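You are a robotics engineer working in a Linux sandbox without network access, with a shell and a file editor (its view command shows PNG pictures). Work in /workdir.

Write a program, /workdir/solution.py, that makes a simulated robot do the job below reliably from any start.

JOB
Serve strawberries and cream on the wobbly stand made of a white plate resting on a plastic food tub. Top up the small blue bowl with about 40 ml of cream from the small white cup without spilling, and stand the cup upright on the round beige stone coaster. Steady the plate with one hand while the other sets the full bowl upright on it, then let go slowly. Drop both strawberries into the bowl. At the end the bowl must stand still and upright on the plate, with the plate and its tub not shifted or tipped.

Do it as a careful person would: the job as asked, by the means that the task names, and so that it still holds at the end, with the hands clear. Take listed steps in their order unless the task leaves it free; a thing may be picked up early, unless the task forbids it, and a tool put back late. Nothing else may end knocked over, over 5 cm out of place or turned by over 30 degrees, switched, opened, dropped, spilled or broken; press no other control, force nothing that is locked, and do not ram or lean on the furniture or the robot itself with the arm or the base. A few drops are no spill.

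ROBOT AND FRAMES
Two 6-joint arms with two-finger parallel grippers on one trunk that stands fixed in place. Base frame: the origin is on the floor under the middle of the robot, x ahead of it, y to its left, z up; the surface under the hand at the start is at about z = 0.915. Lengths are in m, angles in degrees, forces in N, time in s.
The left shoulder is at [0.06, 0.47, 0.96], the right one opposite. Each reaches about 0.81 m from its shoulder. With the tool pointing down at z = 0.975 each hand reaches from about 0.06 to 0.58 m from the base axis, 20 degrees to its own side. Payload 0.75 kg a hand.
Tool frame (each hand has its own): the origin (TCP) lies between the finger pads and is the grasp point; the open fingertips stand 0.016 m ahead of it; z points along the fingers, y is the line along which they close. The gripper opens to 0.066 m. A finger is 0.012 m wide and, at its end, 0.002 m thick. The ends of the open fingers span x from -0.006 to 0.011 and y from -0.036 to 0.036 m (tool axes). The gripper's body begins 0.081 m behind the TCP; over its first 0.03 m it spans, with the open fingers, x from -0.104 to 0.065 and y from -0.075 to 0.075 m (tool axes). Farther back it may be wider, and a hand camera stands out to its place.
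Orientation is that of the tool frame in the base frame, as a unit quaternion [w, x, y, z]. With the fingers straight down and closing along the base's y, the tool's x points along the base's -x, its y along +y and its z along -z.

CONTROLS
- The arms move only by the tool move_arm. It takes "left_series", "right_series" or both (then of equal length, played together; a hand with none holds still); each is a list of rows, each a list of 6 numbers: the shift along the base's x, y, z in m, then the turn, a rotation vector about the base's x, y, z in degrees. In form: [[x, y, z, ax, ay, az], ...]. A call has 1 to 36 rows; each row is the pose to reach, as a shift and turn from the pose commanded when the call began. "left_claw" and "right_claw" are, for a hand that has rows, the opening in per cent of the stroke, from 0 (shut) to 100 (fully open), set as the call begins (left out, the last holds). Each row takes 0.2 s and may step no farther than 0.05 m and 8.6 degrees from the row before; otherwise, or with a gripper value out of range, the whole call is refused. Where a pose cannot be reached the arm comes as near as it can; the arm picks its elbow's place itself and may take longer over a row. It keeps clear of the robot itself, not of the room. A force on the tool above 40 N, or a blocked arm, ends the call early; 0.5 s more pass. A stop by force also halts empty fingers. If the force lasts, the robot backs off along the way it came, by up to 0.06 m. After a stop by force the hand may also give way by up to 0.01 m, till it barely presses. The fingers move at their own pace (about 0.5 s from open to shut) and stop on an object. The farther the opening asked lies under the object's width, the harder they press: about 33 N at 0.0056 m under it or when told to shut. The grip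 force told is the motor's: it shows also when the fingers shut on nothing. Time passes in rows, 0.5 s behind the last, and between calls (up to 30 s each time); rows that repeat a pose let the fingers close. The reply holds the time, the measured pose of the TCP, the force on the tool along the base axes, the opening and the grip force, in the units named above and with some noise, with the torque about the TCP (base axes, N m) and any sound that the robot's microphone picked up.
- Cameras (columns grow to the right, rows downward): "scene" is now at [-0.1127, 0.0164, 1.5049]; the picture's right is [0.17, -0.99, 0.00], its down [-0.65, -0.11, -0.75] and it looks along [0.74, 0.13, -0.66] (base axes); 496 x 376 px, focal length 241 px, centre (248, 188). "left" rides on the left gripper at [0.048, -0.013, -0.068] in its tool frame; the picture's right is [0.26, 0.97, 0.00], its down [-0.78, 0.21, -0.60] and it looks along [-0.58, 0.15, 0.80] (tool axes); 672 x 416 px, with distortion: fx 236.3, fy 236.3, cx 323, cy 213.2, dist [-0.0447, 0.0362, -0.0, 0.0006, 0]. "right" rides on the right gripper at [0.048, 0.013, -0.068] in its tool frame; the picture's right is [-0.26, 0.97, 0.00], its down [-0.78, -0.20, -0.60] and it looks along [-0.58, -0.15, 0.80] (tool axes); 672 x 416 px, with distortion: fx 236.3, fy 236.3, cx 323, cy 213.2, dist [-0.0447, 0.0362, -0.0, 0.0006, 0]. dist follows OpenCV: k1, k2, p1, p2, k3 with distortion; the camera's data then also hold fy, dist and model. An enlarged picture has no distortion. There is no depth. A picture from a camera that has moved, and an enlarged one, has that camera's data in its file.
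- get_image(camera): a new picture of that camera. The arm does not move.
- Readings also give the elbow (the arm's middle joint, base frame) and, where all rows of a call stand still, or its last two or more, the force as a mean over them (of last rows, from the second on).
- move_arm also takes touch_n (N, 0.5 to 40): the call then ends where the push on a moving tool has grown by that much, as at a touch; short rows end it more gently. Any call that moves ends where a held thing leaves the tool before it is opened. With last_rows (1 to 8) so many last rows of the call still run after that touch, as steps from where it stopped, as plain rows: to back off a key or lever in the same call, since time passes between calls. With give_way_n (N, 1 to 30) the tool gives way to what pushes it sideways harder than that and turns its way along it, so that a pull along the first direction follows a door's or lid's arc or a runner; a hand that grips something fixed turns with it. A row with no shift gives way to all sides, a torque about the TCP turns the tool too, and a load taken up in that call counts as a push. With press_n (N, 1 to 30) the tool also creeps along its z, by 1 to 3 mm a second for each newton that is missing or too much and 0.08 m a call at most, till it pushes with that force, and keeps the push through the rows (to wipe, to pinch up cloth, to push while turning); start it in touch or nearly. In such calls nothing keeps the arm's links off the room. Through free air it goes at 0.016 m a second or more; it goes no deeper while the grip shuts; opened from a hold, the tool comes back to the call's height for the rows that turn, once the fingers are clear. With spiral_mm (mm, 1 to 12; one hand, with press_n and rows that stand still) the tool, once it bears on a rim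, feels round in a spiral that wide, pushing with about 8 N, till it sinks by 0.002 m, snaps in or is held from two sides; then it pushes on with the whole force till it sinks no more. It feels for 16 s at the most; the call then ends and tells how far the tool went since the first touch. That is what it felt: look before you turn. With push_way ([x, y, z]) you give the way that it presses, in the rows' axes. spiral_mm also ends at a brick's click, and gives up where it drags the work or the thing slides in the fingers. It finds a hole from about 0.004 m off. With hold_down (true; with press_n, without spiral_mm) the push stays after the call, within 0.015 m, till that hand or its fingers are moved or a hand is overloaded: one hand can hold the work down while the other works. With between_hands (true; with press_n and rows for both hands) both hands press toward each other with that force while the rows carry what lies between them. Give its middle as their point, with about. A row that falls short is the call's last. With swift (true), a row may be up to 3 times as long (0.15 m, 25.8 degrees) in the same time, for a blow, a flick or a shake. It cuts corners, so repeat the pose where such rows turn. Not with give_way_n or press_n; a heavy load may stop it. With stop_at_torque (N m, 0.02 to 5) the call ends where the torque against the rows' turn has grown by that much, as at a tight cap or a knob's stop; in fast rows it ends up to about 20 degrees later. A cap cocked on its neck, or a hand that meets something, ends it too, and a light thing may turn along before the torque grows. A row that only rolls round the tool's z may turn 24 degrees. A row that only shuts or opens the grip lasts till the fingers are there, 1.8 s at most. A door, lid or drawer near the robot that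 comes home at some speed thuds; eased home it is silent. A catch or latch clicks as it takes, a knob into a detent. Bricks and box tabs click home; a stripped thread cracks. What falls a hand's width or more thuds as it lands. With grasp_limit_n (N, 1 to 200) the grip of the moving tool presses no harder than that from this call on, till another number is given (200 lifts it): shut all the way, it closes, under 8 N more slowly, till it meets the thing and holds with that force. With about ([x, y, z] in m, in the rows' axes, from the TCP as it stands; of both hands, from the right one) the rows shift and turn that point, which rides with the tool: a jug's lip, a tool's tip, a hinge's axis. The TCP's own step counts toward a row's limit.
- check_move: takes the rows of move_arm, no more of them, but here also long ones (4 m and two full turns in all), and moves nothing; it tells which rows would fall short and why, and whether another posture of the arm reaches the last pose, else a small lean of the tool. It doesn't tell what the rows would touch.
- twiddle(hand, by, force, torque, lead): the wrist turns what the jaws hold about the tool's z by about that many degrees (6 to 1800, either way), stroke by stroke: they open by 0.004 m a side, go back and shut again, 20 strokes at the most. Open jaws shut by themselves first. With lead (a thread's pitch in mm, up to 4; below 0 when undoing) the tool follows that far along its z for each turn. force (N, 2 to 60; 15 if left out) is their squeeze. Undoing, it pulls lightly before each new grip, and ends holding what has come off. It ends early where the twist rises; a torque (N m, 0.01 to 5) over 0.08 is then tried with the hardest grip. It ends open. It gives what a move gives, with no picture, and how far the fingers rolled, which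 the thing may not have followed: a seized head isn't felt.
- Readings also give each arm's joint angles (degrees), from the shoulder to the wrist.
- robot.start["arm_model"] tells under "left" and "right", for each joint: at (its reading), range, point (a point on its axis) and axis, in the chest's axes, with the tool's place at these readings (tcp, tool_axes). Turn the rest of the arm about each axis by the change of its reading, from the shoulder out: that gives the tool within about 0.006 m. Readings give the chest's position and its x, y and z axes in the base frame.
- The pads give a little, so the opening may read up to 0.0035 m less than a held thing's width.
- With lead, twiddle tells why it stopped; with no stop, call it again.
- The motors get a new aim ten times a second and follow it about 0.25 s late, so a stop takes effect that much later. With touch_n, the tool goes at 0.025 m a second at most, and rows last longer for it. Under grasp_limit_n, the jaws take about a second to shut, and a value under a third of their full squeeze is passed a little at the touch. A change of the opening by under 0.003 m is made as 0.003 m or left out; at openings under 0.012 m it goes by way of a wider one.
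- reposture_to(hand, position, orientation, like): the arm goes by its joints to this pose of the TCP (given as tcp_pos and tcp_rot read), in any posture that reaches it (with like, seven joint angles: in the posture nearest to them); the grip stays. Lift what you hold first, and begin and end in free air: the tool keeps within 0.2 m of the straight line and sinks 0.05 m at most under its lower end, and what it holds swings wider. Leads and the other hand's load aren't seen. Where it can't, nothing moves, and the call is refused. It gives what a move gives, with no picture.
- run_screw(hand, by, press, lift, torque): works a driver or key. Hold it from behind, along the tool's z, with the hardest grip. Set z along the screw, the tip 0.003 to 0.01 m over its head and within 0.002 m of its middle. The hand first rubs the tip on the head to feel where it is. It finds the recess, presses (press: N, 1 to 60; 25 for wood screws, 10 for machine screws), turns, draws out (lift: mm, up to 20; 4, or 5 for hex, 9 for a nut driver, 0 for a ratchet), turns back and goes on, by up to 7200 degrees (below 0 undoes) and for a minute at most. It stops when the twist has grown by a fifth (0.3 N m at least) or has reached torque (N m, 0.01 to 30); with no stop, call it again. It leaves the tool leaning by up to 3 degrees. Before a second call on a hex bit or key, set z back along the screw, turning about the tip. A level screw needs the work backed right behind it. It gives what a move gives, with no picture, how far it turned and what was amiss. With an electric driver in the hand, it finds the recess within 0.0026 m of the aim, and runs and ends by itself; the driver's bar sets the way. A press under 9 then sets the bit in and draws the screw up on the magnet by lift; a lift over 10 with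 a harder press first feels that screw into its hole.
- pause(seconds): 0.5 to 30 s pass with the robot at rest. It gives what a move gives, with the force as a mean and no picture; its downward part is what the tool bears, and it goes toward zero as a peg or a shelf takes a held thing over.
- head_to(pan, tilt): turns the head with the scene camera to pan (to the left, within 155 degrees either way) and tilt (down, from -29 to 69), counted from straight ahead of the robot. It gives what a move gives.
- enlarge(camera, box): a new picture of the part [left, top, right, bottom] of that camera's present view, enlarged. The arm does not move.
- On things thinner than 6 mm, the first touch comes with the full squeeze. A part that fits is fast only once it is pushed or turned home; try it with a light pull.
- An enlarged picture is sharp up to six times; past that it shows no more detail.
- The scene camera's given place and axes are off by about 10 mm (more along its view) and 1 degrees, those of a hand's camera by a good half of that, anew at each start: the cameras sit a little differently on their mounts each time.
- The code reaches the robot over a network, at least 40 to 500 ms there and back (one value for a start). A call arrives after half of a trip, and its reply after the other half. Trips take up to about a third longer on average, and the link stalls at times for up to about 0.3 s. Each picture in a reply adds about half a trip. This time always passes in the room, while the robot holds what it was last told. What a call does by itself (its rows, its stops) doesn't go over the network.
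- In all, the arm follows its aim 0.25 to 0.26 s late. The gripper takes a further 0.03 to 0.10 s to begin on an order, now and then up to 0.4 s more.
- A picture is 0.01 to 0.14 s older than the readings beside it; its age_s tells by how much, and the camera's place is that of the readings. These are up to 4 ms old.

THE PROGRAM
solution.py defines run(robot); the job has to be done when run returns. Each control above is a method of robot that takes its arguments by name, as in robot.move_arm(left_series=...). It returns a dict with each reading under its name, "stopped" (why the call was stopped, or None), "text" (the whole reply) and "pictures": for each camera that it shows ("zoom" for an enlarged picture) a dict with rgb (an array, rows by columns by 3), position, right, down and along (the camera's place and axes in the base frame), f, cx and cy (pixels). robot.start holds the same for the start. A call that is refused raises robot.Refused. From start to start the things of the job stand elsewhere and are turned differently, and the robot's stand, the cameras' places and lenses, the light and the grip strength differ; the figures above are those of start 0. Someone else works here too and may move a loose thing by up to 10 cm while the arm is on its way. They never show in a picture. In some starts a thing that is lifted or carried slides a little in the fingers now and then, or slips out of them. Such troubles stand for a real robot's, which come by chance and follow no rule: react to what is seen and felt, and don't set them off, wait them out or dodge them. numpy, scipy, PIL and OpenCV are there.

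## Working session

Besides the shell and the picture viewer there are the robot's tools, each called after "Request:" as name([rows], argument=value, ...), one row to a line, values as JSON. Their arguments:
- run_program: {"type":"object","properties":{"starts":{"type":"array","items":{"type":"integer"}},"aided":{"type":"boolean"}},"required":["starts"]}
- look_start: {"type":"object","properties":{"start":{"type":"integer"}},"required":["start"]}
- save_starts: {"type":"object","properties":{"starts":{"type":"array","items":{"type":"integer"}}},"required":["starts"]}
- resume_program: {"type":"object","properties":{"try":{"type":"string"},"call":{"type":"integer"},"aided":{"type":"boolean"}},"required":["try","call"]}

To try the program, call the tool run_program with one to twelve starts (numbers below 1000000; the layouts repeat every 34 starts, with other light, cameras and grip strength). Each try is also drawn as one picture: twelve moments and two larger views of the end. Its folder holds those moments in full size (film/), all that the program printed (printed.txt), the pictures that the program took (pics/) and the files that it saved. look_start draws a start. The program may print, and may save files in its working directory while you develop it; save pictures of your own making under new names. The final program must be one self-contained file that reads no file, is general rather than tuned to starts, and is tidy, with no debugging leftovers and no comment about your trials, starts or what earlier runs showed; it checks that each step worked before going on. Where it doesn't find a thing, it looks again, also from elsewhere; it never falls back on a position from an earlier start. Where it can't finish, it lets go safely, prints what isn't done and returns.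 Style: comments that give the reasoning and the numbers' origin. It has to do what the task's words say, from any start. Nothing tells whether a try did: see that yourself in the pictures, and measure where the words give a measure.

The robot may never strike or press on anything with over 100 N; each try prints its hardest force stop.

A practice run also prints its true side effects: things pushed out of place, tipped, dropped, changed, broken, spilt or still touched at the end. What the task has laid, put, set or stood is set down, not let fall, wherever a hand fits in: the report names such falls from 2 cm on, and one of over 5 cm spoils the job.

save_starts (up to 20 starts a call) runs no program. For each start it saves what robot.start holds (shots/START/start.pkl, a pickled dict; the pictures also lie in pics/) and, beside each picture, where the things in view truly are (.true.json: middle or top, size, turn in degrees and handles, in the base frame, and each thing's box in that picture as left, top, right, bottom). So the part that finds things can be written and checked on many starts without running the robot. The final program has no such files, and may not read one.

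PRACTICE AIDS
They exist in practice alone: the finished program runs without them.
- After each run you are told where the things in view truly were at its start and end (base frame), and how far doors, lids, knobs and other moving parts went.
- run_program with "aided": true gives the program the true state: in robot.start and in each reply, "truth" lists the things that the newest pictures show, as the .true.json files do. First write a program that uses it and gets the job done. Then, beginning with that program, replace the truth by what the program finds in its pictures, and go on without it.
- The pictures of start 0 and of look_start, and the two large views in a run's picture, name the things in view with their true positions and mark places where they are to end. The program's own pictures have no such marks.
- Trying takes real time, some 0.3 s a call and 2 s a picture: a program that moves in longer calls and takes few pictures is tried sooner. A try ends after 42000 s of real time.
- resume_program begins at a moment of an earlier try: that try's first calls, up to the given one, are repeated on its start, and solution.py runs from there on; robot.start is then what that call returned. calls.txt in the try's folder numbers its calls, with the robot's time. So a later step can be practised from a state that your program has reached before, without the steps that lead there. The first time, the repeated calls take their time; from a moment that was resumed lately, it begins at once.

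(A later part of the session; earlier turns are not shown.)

```bash
cd /workdir && cat dev/wrap.py; cat dev/f1.py; cat sheet.py
```

```text
# ======================= DEV ONLY =======================
import sys, time, pickle, traceback
np.set_printoptions(precision=1, suppress=True, linewidth=220)
_S = dict(n=0, t=0.0, truth={}, calls=0, t0=time.time())
_LOG = open('log.txt', 'w')
def log(*a):
    print(f"[{_S['t']:6.1f} c{_S['calls']}]", *a, file=_LOG, flush=True)
def _overlay(fit, label):
    v = fit.view_of(fit.mean); im = np.ascontiguousarray(v.rgb.copy()); m = v.covered > 0
    im[m] = (im[m] * 0.7).astype(np.uint8) + np.uint8([0, 0, 60])
    c, p, px0, n = trace(fit.view_of(fit.prior), fit.model)
    for u in px0[::3]:
        if np.all(np.abs(u) < 5000): cv2.circle(im, tuple(int(round(x)) for x in u), 1, (255, 255, 0), -1)
    c, p, px, n = trace(v, fit.model)
    if len(p) and hasattr(fit, 'fine'):
        d, f = nearest_edges(v, c, px, n, fit.fine, fit.per_mm); good = (f > 0) & (np.abs(d) < .7 * fit.fine)
        for u, g in zip(px, good):
            if np.all(np.abs(u) < 5000): cv2.circle(im, tuple(int(round(x)) for x in u), 1, (0, 255, 0) if g else (255, 0, 255), -1)
    cv2.putText(im, f'{label} {fit.support:.2f} {fit.seen:.2f}', (5, im.shape[0] - 8), 0, .6, (255, 255, 0), 2)
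    return im
_fit_init = Fit.__init__
def _fit(self, *a, **k):
    _fit_init(self, *a, **k)
    f = sys._getframe(1)
    while f.f_code.co_name in ('fit_standing', 'fit', 'measure', 'new'): f = f.f_back
    it = f.f_locals.get('item'); label = f.f_code.co_name + ('_' + it.name[:5] if it is not None else '')
    _S['n'] += 1
    cv2.imwrite(f"f{_S['n']:03d}_{label}.jpg", _overlay(self, label)[..., ::-1], [1, 88])
    x = self.mean - self.prior
    log(f"  f{_S['n']:03d} {label} sup {self.support:.2f} seen {self.seen:.2f} score {self.score:.2f}/{self.score_unmoved:.2f} chi {x @ self.prior_info @ x:.0f} d", x[:3] * 1000, np.degrees(x[3:]) if len(x) > 3 else '')
Fit.__init__ = _fit
def _wrap(cls, name, after=None, before=None):
    old = getattr(cls, name)
    def new(self, *a, **k):
        if before: before(self, a)
        try:
            r = old(self, *a, **k)
        except Trouble as e:
            if not hasattr(e, 'told'): log('TROUBLE in', name, e); e.told = True
            raise
        if after: after(self, a, r)
        return r
    setattr(cls, name, new)
def _ang(r): return np.degrees([bearing(r[:, Z]), -np.arcsin(np.clip(r[Z, Z], -1, 1))]).round()
def _keep(job, name):
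    arms = [{k: v for k, v in vars(a).items() if k not in ('robot', 'stated', 'camera', 'load', 'landmark')} for a in job.arms]
    sc = job.scene; items = [sc.plate, sc.coaster, sc.bowl, sc.cup, *sc.berries]
    for d, a in zip(arms, job.arms):
        d['cams'] = [c and (c.eye, c.axes) for c in (a.stated, a.camera)]
        d['ld'] = a.load and (items.index(a.load.item), a.load.foot, a.load.rot, a.load.width)
    st = dict(arms=arms, feet=[(i.foot, i.sure) for i in items], tv=sc.television, head=job.head.error, job={k: getattr(job, k) for k in ('first_level', 'level', 'to_keep', 'poured', 'steadying')})
    pickle.dump(st, open(f"state_c{_S['calls']}_{name}.pkl", 'wb'))
def _step(s, a, n):
    log('==', n, *[getattr(x, 'name', getattr(x, 'side', '')) for x in a], f"(real {time.time() - _S['t0']:.0f})")
    if n in ('make_room_to_pour', 'pour', 'stand_cup', 'serve_bowl', 'take_bowl', 'add_berry', 'inspect', 'top_up_bowl'): _keep(s, n)
for _n in [n for n, f in vars(Job).items() if callable(f) and not isinstance(f, staticmethod) and not n.startswith(('_', 'choose', 'rate', 'berry_grasps', 'cup_grasps', 'needs', 'glance', 'drops', 'free', 'clear', 'is_', 'missing', 'steepest', 'pick', 'travel', 'withdraw', 'find', 'attempt'))]:
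    _wrap(Job, _n, before=lambda s, a, n=_n: _step(s, a, n))
_wrap(Job, 'pick', after=lambda s, a, r: log(f'    pick merit {a[0][r]:.2f}'))
_wrap(Job, 'read_level', after=lambda s, a, r: log(f'    LEVEL {a[0].name} {r * 1000:.2f}'))
_wrap(Arm, 'line', after=lambda s, a, r: log(f'    line {s.side[0]} to', a[0] * 1000, _ang(a[1]), 'miss', (s.tcp - a[0]) * 1000, np.degrees(spin_between(a[1], s.rot))))
_wrap(Arm, 'travel', after=lambda s, a, r: log(f'    travel {s.side[0]} to', a[0] * 1000, _ang(a[1]), 'q', np.degrees(s.joints).round(), 'miss', (s.tcp - a[0]) * 1000, 'learnt', np.degrees(s.learnt[:, 1:3]).round(1).tolist()))
_wrap(Arm, 'grip', after=lambda s, a, r: log(f'    grip {s.side[0]} {a[0]:.4f} ->', s.opening, _S['last'][s.side + '_grasp_force'], 'tcp', s.tcp * 1000))
_wrap(Scene, 'sight', after=lambda s, a, r: log(f'    {a[0].side[0]} error', a[0].error[:3] * 1000, np.degrees(a[0].error[3:]), 'tcp', a[0].tcp * 1000, _ang(a[0].rot)))
_wrap(Arm, 'check_load', after=lambda s, a, r: log('    load', s.opening, s.load.foot * 1000, 'foot', s.load_pose()[0] * 1000, 'axis', np.degrees(s.load_pose()[1][:2, Z])))
def _near(foot, key):
    c = [np.array(v) for k, v in _S['truth'].items() if key in k[0]]
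    return (foot - min(c, key=lambda p: apart(p, foot)))[:2] * 1000 if c and foot is not None else ''
_wrap(Scene, 'locate', after=lambda s, a, r: log('    located', a[0].name, a[0].sure, None if a[0].foot is None else a[0].foot * 1000, 'vs truth', _near(a[0].foot, a[0].name)))
_wrap(Scene, 'find_television', after=lambda s, a, r: log('    tv', None if s.television is None else (s.television - s.plate.foot)[:2] * 1000, 'head', s.head.error[:3] * 1000, np.degrees(s.head.error[3:])))
class _Robot:
    def __init__(self, robot):
        self._r = robot; self.start = robot.start; self.Refused = robot.Refused; self._note(robot.start)
    def _note(self, r):
        _S['t'] = r.get('time', _S['t'])
        if 'left_grasp_force' in r: _S['last'] = r
        seen = {}
        for t in r.get('truth') or []:
            k = (t['name'], seen.get(t['name'], 0)); seen[t['name']] = k[1] + 1
            old = _S['truth'].get(k); _S['truth'][k] = t['centre']
            twin = 'strawberry' in k[0] and any('strawberry' in q[0] and q != k and np.abs(np.subtract(v, t['centre'])).max() < .0006 for q, v in _S.get('old', {}).items())
            if old is not None and k[0] != 'lid' and not twin and (np.abs(np.subtract(old, t['centre'])).max() > 0.0006 or _S.get(k) != t.get('tilt')): log('      truth', k[0], np.array(t['centre']) * 1000, 'tilt', t.get('tilt'))
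            _S[k] = t.get('tilt')
            if 'strawberry' in k[0]: _S.setdefault('old', {})[k] = t['centre']
        for side in ('left', 'right'):
            f = np.linalg.norm(r.get(side + '_wrist_force', 0)); q = r.get(side + '_joint angles')
            if q and abs(f - _S.get(side, 0)) > 3 and f > 31: log(f'      force {side[0]} {f:.0f}', np.array(r[side + '_wrist_force']), 'q', np.array(q)[[1, 3, 5]])
            if q: _S[side] = f
        if r.get('stopped'): log('STOPPED', r['stopped'], [(r[s + '_gripper_width'], r[s + '_grasp_force']) for s in ('left', 'right')])
        for line in r.get('text', '').split('\n'):
            if 'sound' in line.lower() or 'thud' in line.lower(): log('SOUND', line)
    def __getattr__(self, name):
        def call(*a, **k):
            try:
                r = getattr(self._r, name)(*a, **k)
            except self.Refused as e:
                _S['calls'] += 1; log('REFUSED', name, e); raise
            _S['calls'] += 1; self._note(r); return r
        return call
_run = run
def run(robot):
    try:
        _run(_Robot(robot))
    except Exception:
        log(traceback.format_exc()); print(traceback.format_exc()[-600:])
    log('real time', round(time.time() - _S['t0']), 'cpu', round(time.process_time()))
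import time,sys
exec(''.join(open(f).read() for f in('p1_geom.py','p2_vision.py','p3_robot.py','p4_map.py','p5_job.py')))
from lay import layouts
import pickle
np.set_printoptions(precision=1,suppress=True,linewidth=200)
ST=pickle.load(open('../shots/0/start.pkl','rb'))
def fake(th):
    j=Job(type('R',(),dict(start=ST)))
    for a in j.arms: a.read=TUCKED[a.side]; a.opening=STROKE
    j.head.whole=type('V',(),dict(eye=np.array([-.11,-.02,1.505])))
    sc=j.scene; P=th['side plate']; g=lambda p,z=COUNTER:np.array([p[0],p[1],z])
    sc.plate.foot=g(P,.978); sc.bowl.foot=g(th['meal bowl']); sc.cup.foot=g(th['toothpick cup']); sc.coaster.foot=g(P+[.16,-.13,0]); sc.berries[0].foot=g(P+[-.01,.24,0]); sc.berries[1].foot=g(P+[-.04,.36,0]); sc.television=g(P+[0,-.309,0])
    return j
NAMES='counter plate coaster bowl cup b b tub tv button tvback tvfoot tvfoot2 arm joints'.split()
def worst(arm,poses,hand,obs,names=NAMES):
    r=rooms(arm.shoulder,inverse(arm.shoulder,*poses),hand,obs).min(-2); return f'{names[r.argmin()]}:{r.min():.1f} e{np.degrees(inverse(arm.shoulder,*poses)[...,2].min()):.0f}'
D=lambda a:f'{np.degrees(a):.0f}'
def azp(rot): return D(bearing(rot[:,Z]))+'/'+D(-np.arcsin(rot[Z,Z]))
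if __name__=='__main__':
  for h in (0,.001,.002,.003): print(h,[D(tilt_that_keeps(v*1e-6,h)) for v in (53,30,18.5,13,8,3)])
  for s,th in layouts().items():
    if len(sys.argv)>1 and str(s) not in sys.argv[1:]: continue
    j=fake(th); R,L=j.right,j.left; j.to_keep=13e-6; j.first_level=j.level=.027; sc=j.scene; t=time.time(); p,m=j.cup_grasps(); az=AZIMUTHS[m.argmax()]; h=R.hand(STROKE); lv=aim(0,p).T; ld=Load(sc.cup,lv@(-UP*CUP_GRIP),lv)
    pm=j.rate_pours(ld,sc.bowl.foot); w=POURS[pm.argmax()]; spots,costs=around(sc.coaster.top,.011); k,a=j.pick(j.rate_places(R,ld,spots,STROKE,sc.coaster)-costs[:,None])
    o=f'{s:2d} [{m.max():.1f} {pm.max():.1f}] cup {D(az)}/{D(p)} '+worst(R,way_in(sc.cup.foot+UP*CUP_GRIP,aim(az,p),[0,.04,.09]),h,sc.obstacles(R,sc.cup))
    o+=f' pour {D(w[0])},{D(w[1])},{w[2]*1000:.0f} '+worst(R,pouring_pose(ld,sc.bowl.foot,w,rad(np.linspace(0,74,20))),h,sc.obstacles(R))
    o+=f' put {D(AZIMUTHS[a])},{k} '+worst(R,way_in(spots[k]+UP*CUP_GRIP,aim(AZIMUTHS[a],p),[0,.03,.06]),h,sc.obstacles(R,sc.coaster))
    sc.cup.foot=spots[k]; j.level=.036
    tcp,rot=j.choose_plate_pinch(); o+=f' | plate {azp(rot)} '+worst(L,way_in(tcp,rot,[0,.025,.05]),L.hand(.04),sc.obstacles(L,sc.plate)); L.read=inverse(L.shoulder,tcp,rot)
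    az,ld=j.choose_bowl_grasp(); tcp,rot=ld.tool_pose(sc.bowl.foot,turn(Z,az)); h=R.hand(RIM_OPENING)
    o+=f' | bowl {D(az)} {azp(rot)} s{np.sign(ld.foot[1]):.0f} '+worst(R,way_in(tcp,rot,[0,.04,.08]),h,sc.obstacles(R,sc.bowl))
    spot=sc.plate.seat; a=AZIMUTHS[j.rate_places(R,ld,spot[None],RIM_OPENING,sc.plate).argmax()]; o+=f' put {D(a)} '+worst(R,way_in(*ld.tool_pose(spot,turn(Z,a)),[0,.03,.06]),h,sc.obstacles(R,sc.plate))
    sc.bowl.foot=spot
    L.read=TUCKED['left']
    if s in (0,2,4,6,8,10):
      o+='\n     '
      for A in (L,R):
        for b in sc.berries: o+=f' {A.side[0]} b {j.berry_grasps(A,b)[0].max():.1f}'
        m,tcps,rots=j.drops(A); c=np.unravel_index(m.argmax(),m.shape); tcp,rot=tcps[c],rots[c[2:]]
        o+=f' drop {m.max():.1f} {azp(rot)} {(tcp+rot@PAD-sc.bowl.top)*1000} {np.degrees(inverse(A.shoulder,tcp+UP*HOVER,rot)).round()} |'
    print(o,f'{time.time()-t:.1f}s')
import sys
from PIL import Image, ImageDraw
# usage: sheet.py out cols scale files...
out=sys.argv[1]; cols=int(sys.argv[2]); sc=float(sys.argv[3]); fs=sys.argv[4:]
ims=[Image.open(f).convert('RGB') for f in fs]
w=int(max(i.width for i in ims)*sc); h=int(max(i.height for i in ims)*sc)
rows=(len(ims)+cols-1)//cols
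W=Image.new('RGB',(w*cols,h*rows))
for k,(i,f) in enumerate(zip(ims,fs)):
    i=i.resize((int(i.width*sc),int(i.height*sc)),Image.LANCZOS)
    ImageDraw.Draw(i).text((3,3),f.split('/')[-1][:-4],fill=(255,255,0))
    W.paste(i,((k%cols)*w,(k//cols)*h))
W.save('/workdir/pics/'+out+'.png')
```

```bash
cd /workdir && grep -v "pick merit\|review_\| error \|truth lid\|locate" runs/017_start7/log.txt | head -90; ls runs/017_start7 | head -60; python3 sheet.py a 2 1 runs/017_start7/f019* runs/017_start7/f021* runs/017_start7/f023* runs/017_start7/f025*
```

```text
[   0.0 c0] == survey (real 0)
[  13.3 c10]   f001 seek_plate sup 0.87 seen 1.00 score 0.33/0.25 chi 4 d [25.   3.6 -1. ] [-0.   0.2  1.2 -1.4 -0. ]
[  13.3 c12]   f002 seek_coast sup 0.82 seen 0.76 score 0.22/0.22 chi 0 d [-1.9  7.5  1.1] 
[  13.3 c14]   f003 seek_bowl sup 0.93 seen 1.00 score 0.34/0.10 chi 0 d [-3.9 -0.9  1.2] 
[  13.3 c16]   f004 seek_cup sup 0.97 seen 1.00 score 0.34/0.04 chi 5 d [-18.3   5.4   4.3] 
[  13.3 c18]   f005 seek_straw sup 0.94 seen 1.00 score 0.36/0.36 chi 0 d [-1.2 -0.7 -0.9] 
[  13.3 c20]   f006 seek_straw sup 0.94 seen 1.00 score 0.36/0.36 chi 0 d [ 5. -2. -1.] 
[  13.3 c22]   f007 find_television sup 0.82 seen 1.00 score 0.31/0.19 chi 0 d [-2.4  5.9 -0. ] 
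[  13.3 c22]     tv [  -7.3 -305.7] head [ 0.3 -1.8 -3. ] [ 1.2 -0.9  1. ]
[  13.3 c22] == top_up_bowl (real 66)
[  13.3 c22] == read_level bowl  (real 66)
[  13.3 c23]   f008 cream_in_bowl sup 0.96 seen 1.00 score 0.35/0.35 chi 1 d [-0.2  0.2  1.4] 
[  13.3 c23]     LEVEL bowl 27.23
[  13.3 c23] == read_level cup  (real 68)
[  13.3 c24]   f009 cream_in_cup sup 0.97 seen 1.00 score 0.35/0.08 chi 5 d [-0.3  0.1  4.5] 
[  13.3 c24]     LEVEL cup 31.17
[  13.3 c24] == make_room_to_pour (real 69)
[  13.3 c24] == take_cup (real 74)
[  13.3 c24] == introduce right (real 74)
[  13.3 c24] == overlook right plate (real 74)
[  23.4 c25]     grip r 0.0660 -> 0.066 0.1 tcp [ 196.2 -518.2 1141.7]
[  29.1 c26]     travel r to [ 386.6 -182.2 1149.1] [45. 80.] q [ 41.  12.  58.   0. 100.  -4.] miss [ 1.3 -1.   1.2] learnt [[-0.1, 0.1], [-0.0, -0.0]]
[  29.1 c27]   f010 calibrate sup 1.00 seen 1.00 score 0.39/0.17 chi 1 d [-1.1 -1.1 -4. ] [ 0.1  0.  -0.3]
[  29.1 c29]   f012 sight_plate sup 0.97 seen 0.92 score 0.34/0.04 chi 0 d [ 4.2 -1.3  0.7] [-0.1 -0.2 -0.1 -1.7 -0.6  0. ]
[  29.1 c29] == approach right cup     (real 106)
[  33.3 c30]     grip r 0.0660 -> 0.066 0.0 tcp [ 396.8 -188.2 1155.2]
[  40.0 c31]     travel r to [ 612.1 -312.6 1012.7] [-38.  46.] q [ 29.  30.  66. -43.  69.  77.] miss [ 0.7 -1.5  1.3] learnt [[-0.0, 0.0], [0.2, -0.2]]
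[  40.0 c34]   f015 sight_cup sup 0.88 seen 1.00 score 0.30/0.04 chi 0 d [ 2.1  0.5 -0.2] [ 0.1  0.1  0.   0.5 -0.3 -0. ]
[  43.3 c35]     line r to [ 631.4 -327.4  987.6] [-38.  46.] miss [-0.6  0.7 -0.3] [0.  0.2 0.1]
[  43.3 c36]   f016 sight_cup sup 0.87 seen 1.00 score 0.29/0.29 chi 0 d [-0.  -0.1  0. ] [-0. -0. -0.  0.  0. -0.]
[  45.6 c37]     line r to [ 645.2 -337.9  969.6] [-38.  46.] miss [ 0.  -0.4 -0.5] [ 0.   0.1 -0. ]
[  45.6 c38]   f017 sight_cup sup 0.76 seen 1.00 score 0.25/0.25 chi 0 d [-0.1  0.   0.1] [-0.  -0.   0.   0.1  0.  -0. ]
[  48.7 c39]     line r to [ 661.7 -350.6  948. ] [-38.  46.] miss [-0.3 -0.5  0.1] [-0.3  0.1 -0.1]
[  51.0 c40]       truth toothpick cup [ 651. -342.  940.] tilt 0
[  51.0 c40]     grip r 0.0000 -> 0.0558 33.1 tcp [ 661.7 -351.   948.3]
[  51.0 c41]   f018 check_load sup 0.99 seen 0.69 score 0.26/0.26 chi 0 d [-1.  -0.3  1. ] [ 0.  -0.8 -0.1]
[  51.0 c41]     load 0.0558 [23.4  0.5 23.8] foot [ 662.6 -351.1  915.3] axis [-0.1 -0. ]
[  53.9 c42]       truth toothpick cup [ 655. -346.  956.] tilt 0
[  53.9 c42]     line r to [ 661.7 -351.   998.3] [-38.  46.] miss [-1.1  1.4 -6. ] [ 0.1  0.6 -0.2]
[  55.2 c43]       truth toothpick cup [ 656. -347.  961.] tilt 0
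[  55.2 c43]     line r to [ 661.7 -351.   998.3] [-38.  46.] miss [ 0.3  0.4 -0.5] [-0.2  0.3  0.4]
[  55.2 c44]       truth toothpick cup [ 656. -347.  962.] tilt 1
[  55.2 c44]   f019 check_load sup 0.58 seen 0.75 score 0.14/0.07 chi 28 d [ -7.3  -4.8 -13.1] [ 2.7  0.5 -2.6]
[  55.2 c44]     load 0.0544 [23.4  0.5 23.8] foot [ 662.7 -351.2  965.2] axis [0.2 0.3]
[  55.2 c44] == pour  (real 203)
[  61.9 c45]       truth toothpick cup [ 555. -252. 1050.] tilt 0
[  67.4 c46]       truth toothpick cup [ 421. -321. 1006.] tilt 1
[  67.4 c46]     travel r to [ 427.7 -326.  1040.3] [27. 46.] q [ 19. -19. 124.  10.  31. -15.] miss [-0.2 -0.9  4.1] learnt [[-0.0, 0.2], [0.1, 0.0]]
[  67.4 c48]   f021 check_load sup 0.77 seen 0.80 score 0.20/0.10 chi 12 d [  1.3  -0.3 -11.6] [ 2.4  5.6 -2.1]
[  67.4 c48]     load 0.0544 [23.4  0.5 23.8] foot [ 427.2 -326.5 1011.4] axis [-0.5  0.2]
[  67.4 c49]   f022 sight_bowl sup 0.84 seen 0.37 score 0.11/0.02 chi 0 d [-1.2 -2.2 -1.8] [-0.  -0.1  0.4 -0.2 -0.4 -0.5]
[  71.8 c50]       truth toothpick cup [ 418. -316.  979.] tilt 21
[  71.8 c50]       truth meal bowl [ 431. -313.  954.] tilt 17
[  71.8 c50]     line r to [ 427.7 -326.  1015.3] [27. 46.] miss [0.5 0.8 0.7] [0.3 0.  0.4]
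[  75.7 c51]       truth toothpick cup [ 404. -331.  986.] tilt 42
[  75.7 c51]       truth meal bowl [ 407. -327.  945.] tilt 0
[  75.7 c52]   f023 check_load sup 0.51 seen 0.81 score 0.11/0.07 chi 30 d [-4.7  7.8 -0.7] [ 0.5 -3.8  1.5]
[  75.7 c52]     load 0.052 [23.4  0.5 23.8] foot [ 413.1 -337.   989. ] axis [17.5 13.7]
[  75.7 c53]   f024 sight_bowl sup 0.00 seen 0.40 score 0.00/0.00 chi 0 d [0. 0. 0.] [0. 0. 0. 0. 0. 0.]
[  75.7 c53] TROUBLE in sight the right camera does not show the bowl where it was
[  75.7 c53] == take_stock (real 381)
[  75.7 c54]   f025 check_load sup 0.70 seen 0.76 score 0.14/0.07 chi 26 d [ 22.3   1.  -13.4] [-2.5 10.8  1.2]
[  75.7 c54]     load 0.052 [23.4  0.5 23.8] foot [ 413.4 -336.9  989.5] axis [17.4 13.7]
[  82.5 c55]       truth toothpick cup [ 420. -318. 1001.] tilt 17
[  82.5 c55]     line r to [ 427.7 -326.  1040.3] [27. 46.] miss [-0.2 -0.5 -0.4] [ 0.1  0.1 -0. ]
[  82.5 c55] == tuck left (real 468)
[  82.5 c55] == stand_aside right bowl  (real 468)
[  87.4 c56]       truth toothpick cup [ 370. -420. 1061.] tilt 17
[  87.4 c56]     travel r to [ 377.5 -426.5 1099.9] [12. 46.] q [  5. -35. 124.   7.  47. -10.] miss [-0.5 -0.7 -0.3] learnt [[0.0, 0.0], [0.1, -0.0]]
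[  87.4 c61]   f029 seek_bowl sup 0.95 seen 1.00 score 0.35/0.09 chi 1 d [-8.1  7.2  2.1] 
[  87.4 c63]       truth toothpick cup [ 370. -421. 1061.] tilt 17
[  87.4 c63] == top_up_bowl (real 542)
[  87.4 c63] == make_room_to_pour (real 542)
[  87.4 c63] == take_cup (real 543)
[  87.4 c63] == pour  (real 543)
[  94.9 c64]       truth toothpick cup [ 387. -338. 1002.] tilt 17
[  94.9 c64]     travel r to [ 394.6 -345.5 1040.3] [20. 46.] q [ 22. -26. 130.  -4.  32.   5.] miss [-0.5 -0.3  0.2] learnt [[0.1, -0.0], [0.2, -0.2]]
[  94.9 c66]   f033 check_load sup 0.66 seen 0.80 score 0.18/0.10 chi 29 d [  9.2  -2.1 -17.7] [-0.8  5.6  1.8]
[  94.9 c66]     load 0.0513 [23.4  0.5 23.8] foot [ 393.8 -345.6 1006.7] axis [-0.1 -0. ]
[  94.9 c67]   f034 sight_bowl sup 0.81 seen 0.35 score 0.10/0.10 chi 0 d [-0.8  0.4  0.5] [ 0.  -0.1 -0.   0.1  0.1 -0.2]
[  99.3 c68]       truth toothpick cup [ 388. -337.  976.] tilt 17
[  99.3 c68]       truth meal bowl [ 395. -334.  945.] tilt 0
[  99.3 c68]     line r to [ 394.6 -345.5 1015.3] [20. 46.] miss [-0.4  1.5 -0.3] [-0.1  0.1  0.2]
[ 103.1 c69]       truth toothpick cup [ 373. -348.  983.] tilt 39
[ 103.1 c69]       truth meal bowl [ 379. -345.  945.] tilt 0
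[ 103.1 c70]   f035 check_load sup 0.51 seen 0.70 score 0.11/0.09 chi 21 d [-9.8  4.3  3.1] [ -0.1 -10.4   2.4]
[ 103.1 c70]     load 0.0513 [23.4  0.5 23.8] foot [ 379.8 -352.8  988.9] axis [19.2 10.6]
[ 103.1 c71]   f036 sight_bowl sup 0.13 seen 0.35 score 0.01/0.00 chi 3 d [0.7 1.  1.3] [ 0.   0.2 -0.  -1.7  1.5  2.2]
[ 103.1 c71] TROUBLE in sight the right camera does not show the bowl where it was
[ 103.1 c71] == take_stock (real 703)
calls.txt
f001_seek_plate.jpg
f002_seek_coast.jpg
f003_seek_bowl.jpg
f004_seek_cup.jpg
f005_seek_straw.jpg
f006_seek_straw.jpg
f007_find_television.jpg
f008_cream_in_bowl.jpg
f009_cream_in_cup.jpg
f010_calibrate.jpg
f011_review_plate.jpg
f012_sight_plate.jpg
f013_review_coast.jpg
f014_review_cup.jpg
f015_sight_cup.jpg
f016_sight_cup.jpg
f017_sight_cup.jpg
f018_check_load.jpg
f019_check_load.jpg
f020_review_bowl.jpg
f021_check_load.jpg
f022_sight_bowl.jpg
f023_check_load.jpg
f024_sight_bowl.jpg
f025_check_load.jpg
f026_locate_plate.jpg
f027_locate_coast.jpg
f028_locate_bowl.jpg
f029_seek_bowl.jpg
f030_locate_straw.jpg
f031_locate_straw.jpg
f032_review_bowl.jpg
f033_check_load.jpg
f034_sight_bowl.jpg
f035_check_load.jpg
f036_sight_bowl.jpg
f037_check_load.jpg
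f038_locate_plate.jpg
f039_locate_coast.jpg
f040_locate_bowl.jpg
f041_seek_bowl.jpg
f042_seek_cup.jpg
f043_locate_straw.jpg
f044_locate_straw.jpg
f045_locate_plate.jpg
f046_locate_coast.jpg
f047_locate_bowl.jpg
f048_locate_cup.jpg
f049_locate_straw.jpg
f050_locate_straw.jpg
f051_locate_plate.jpg
f052_locate_coast.jpg
f053_locate_bowl.jpg
f054_locate_cup.jpg
f055_locate_straw.jpg
f056_locate_straw.jpg
film
film.png
log.txt
```

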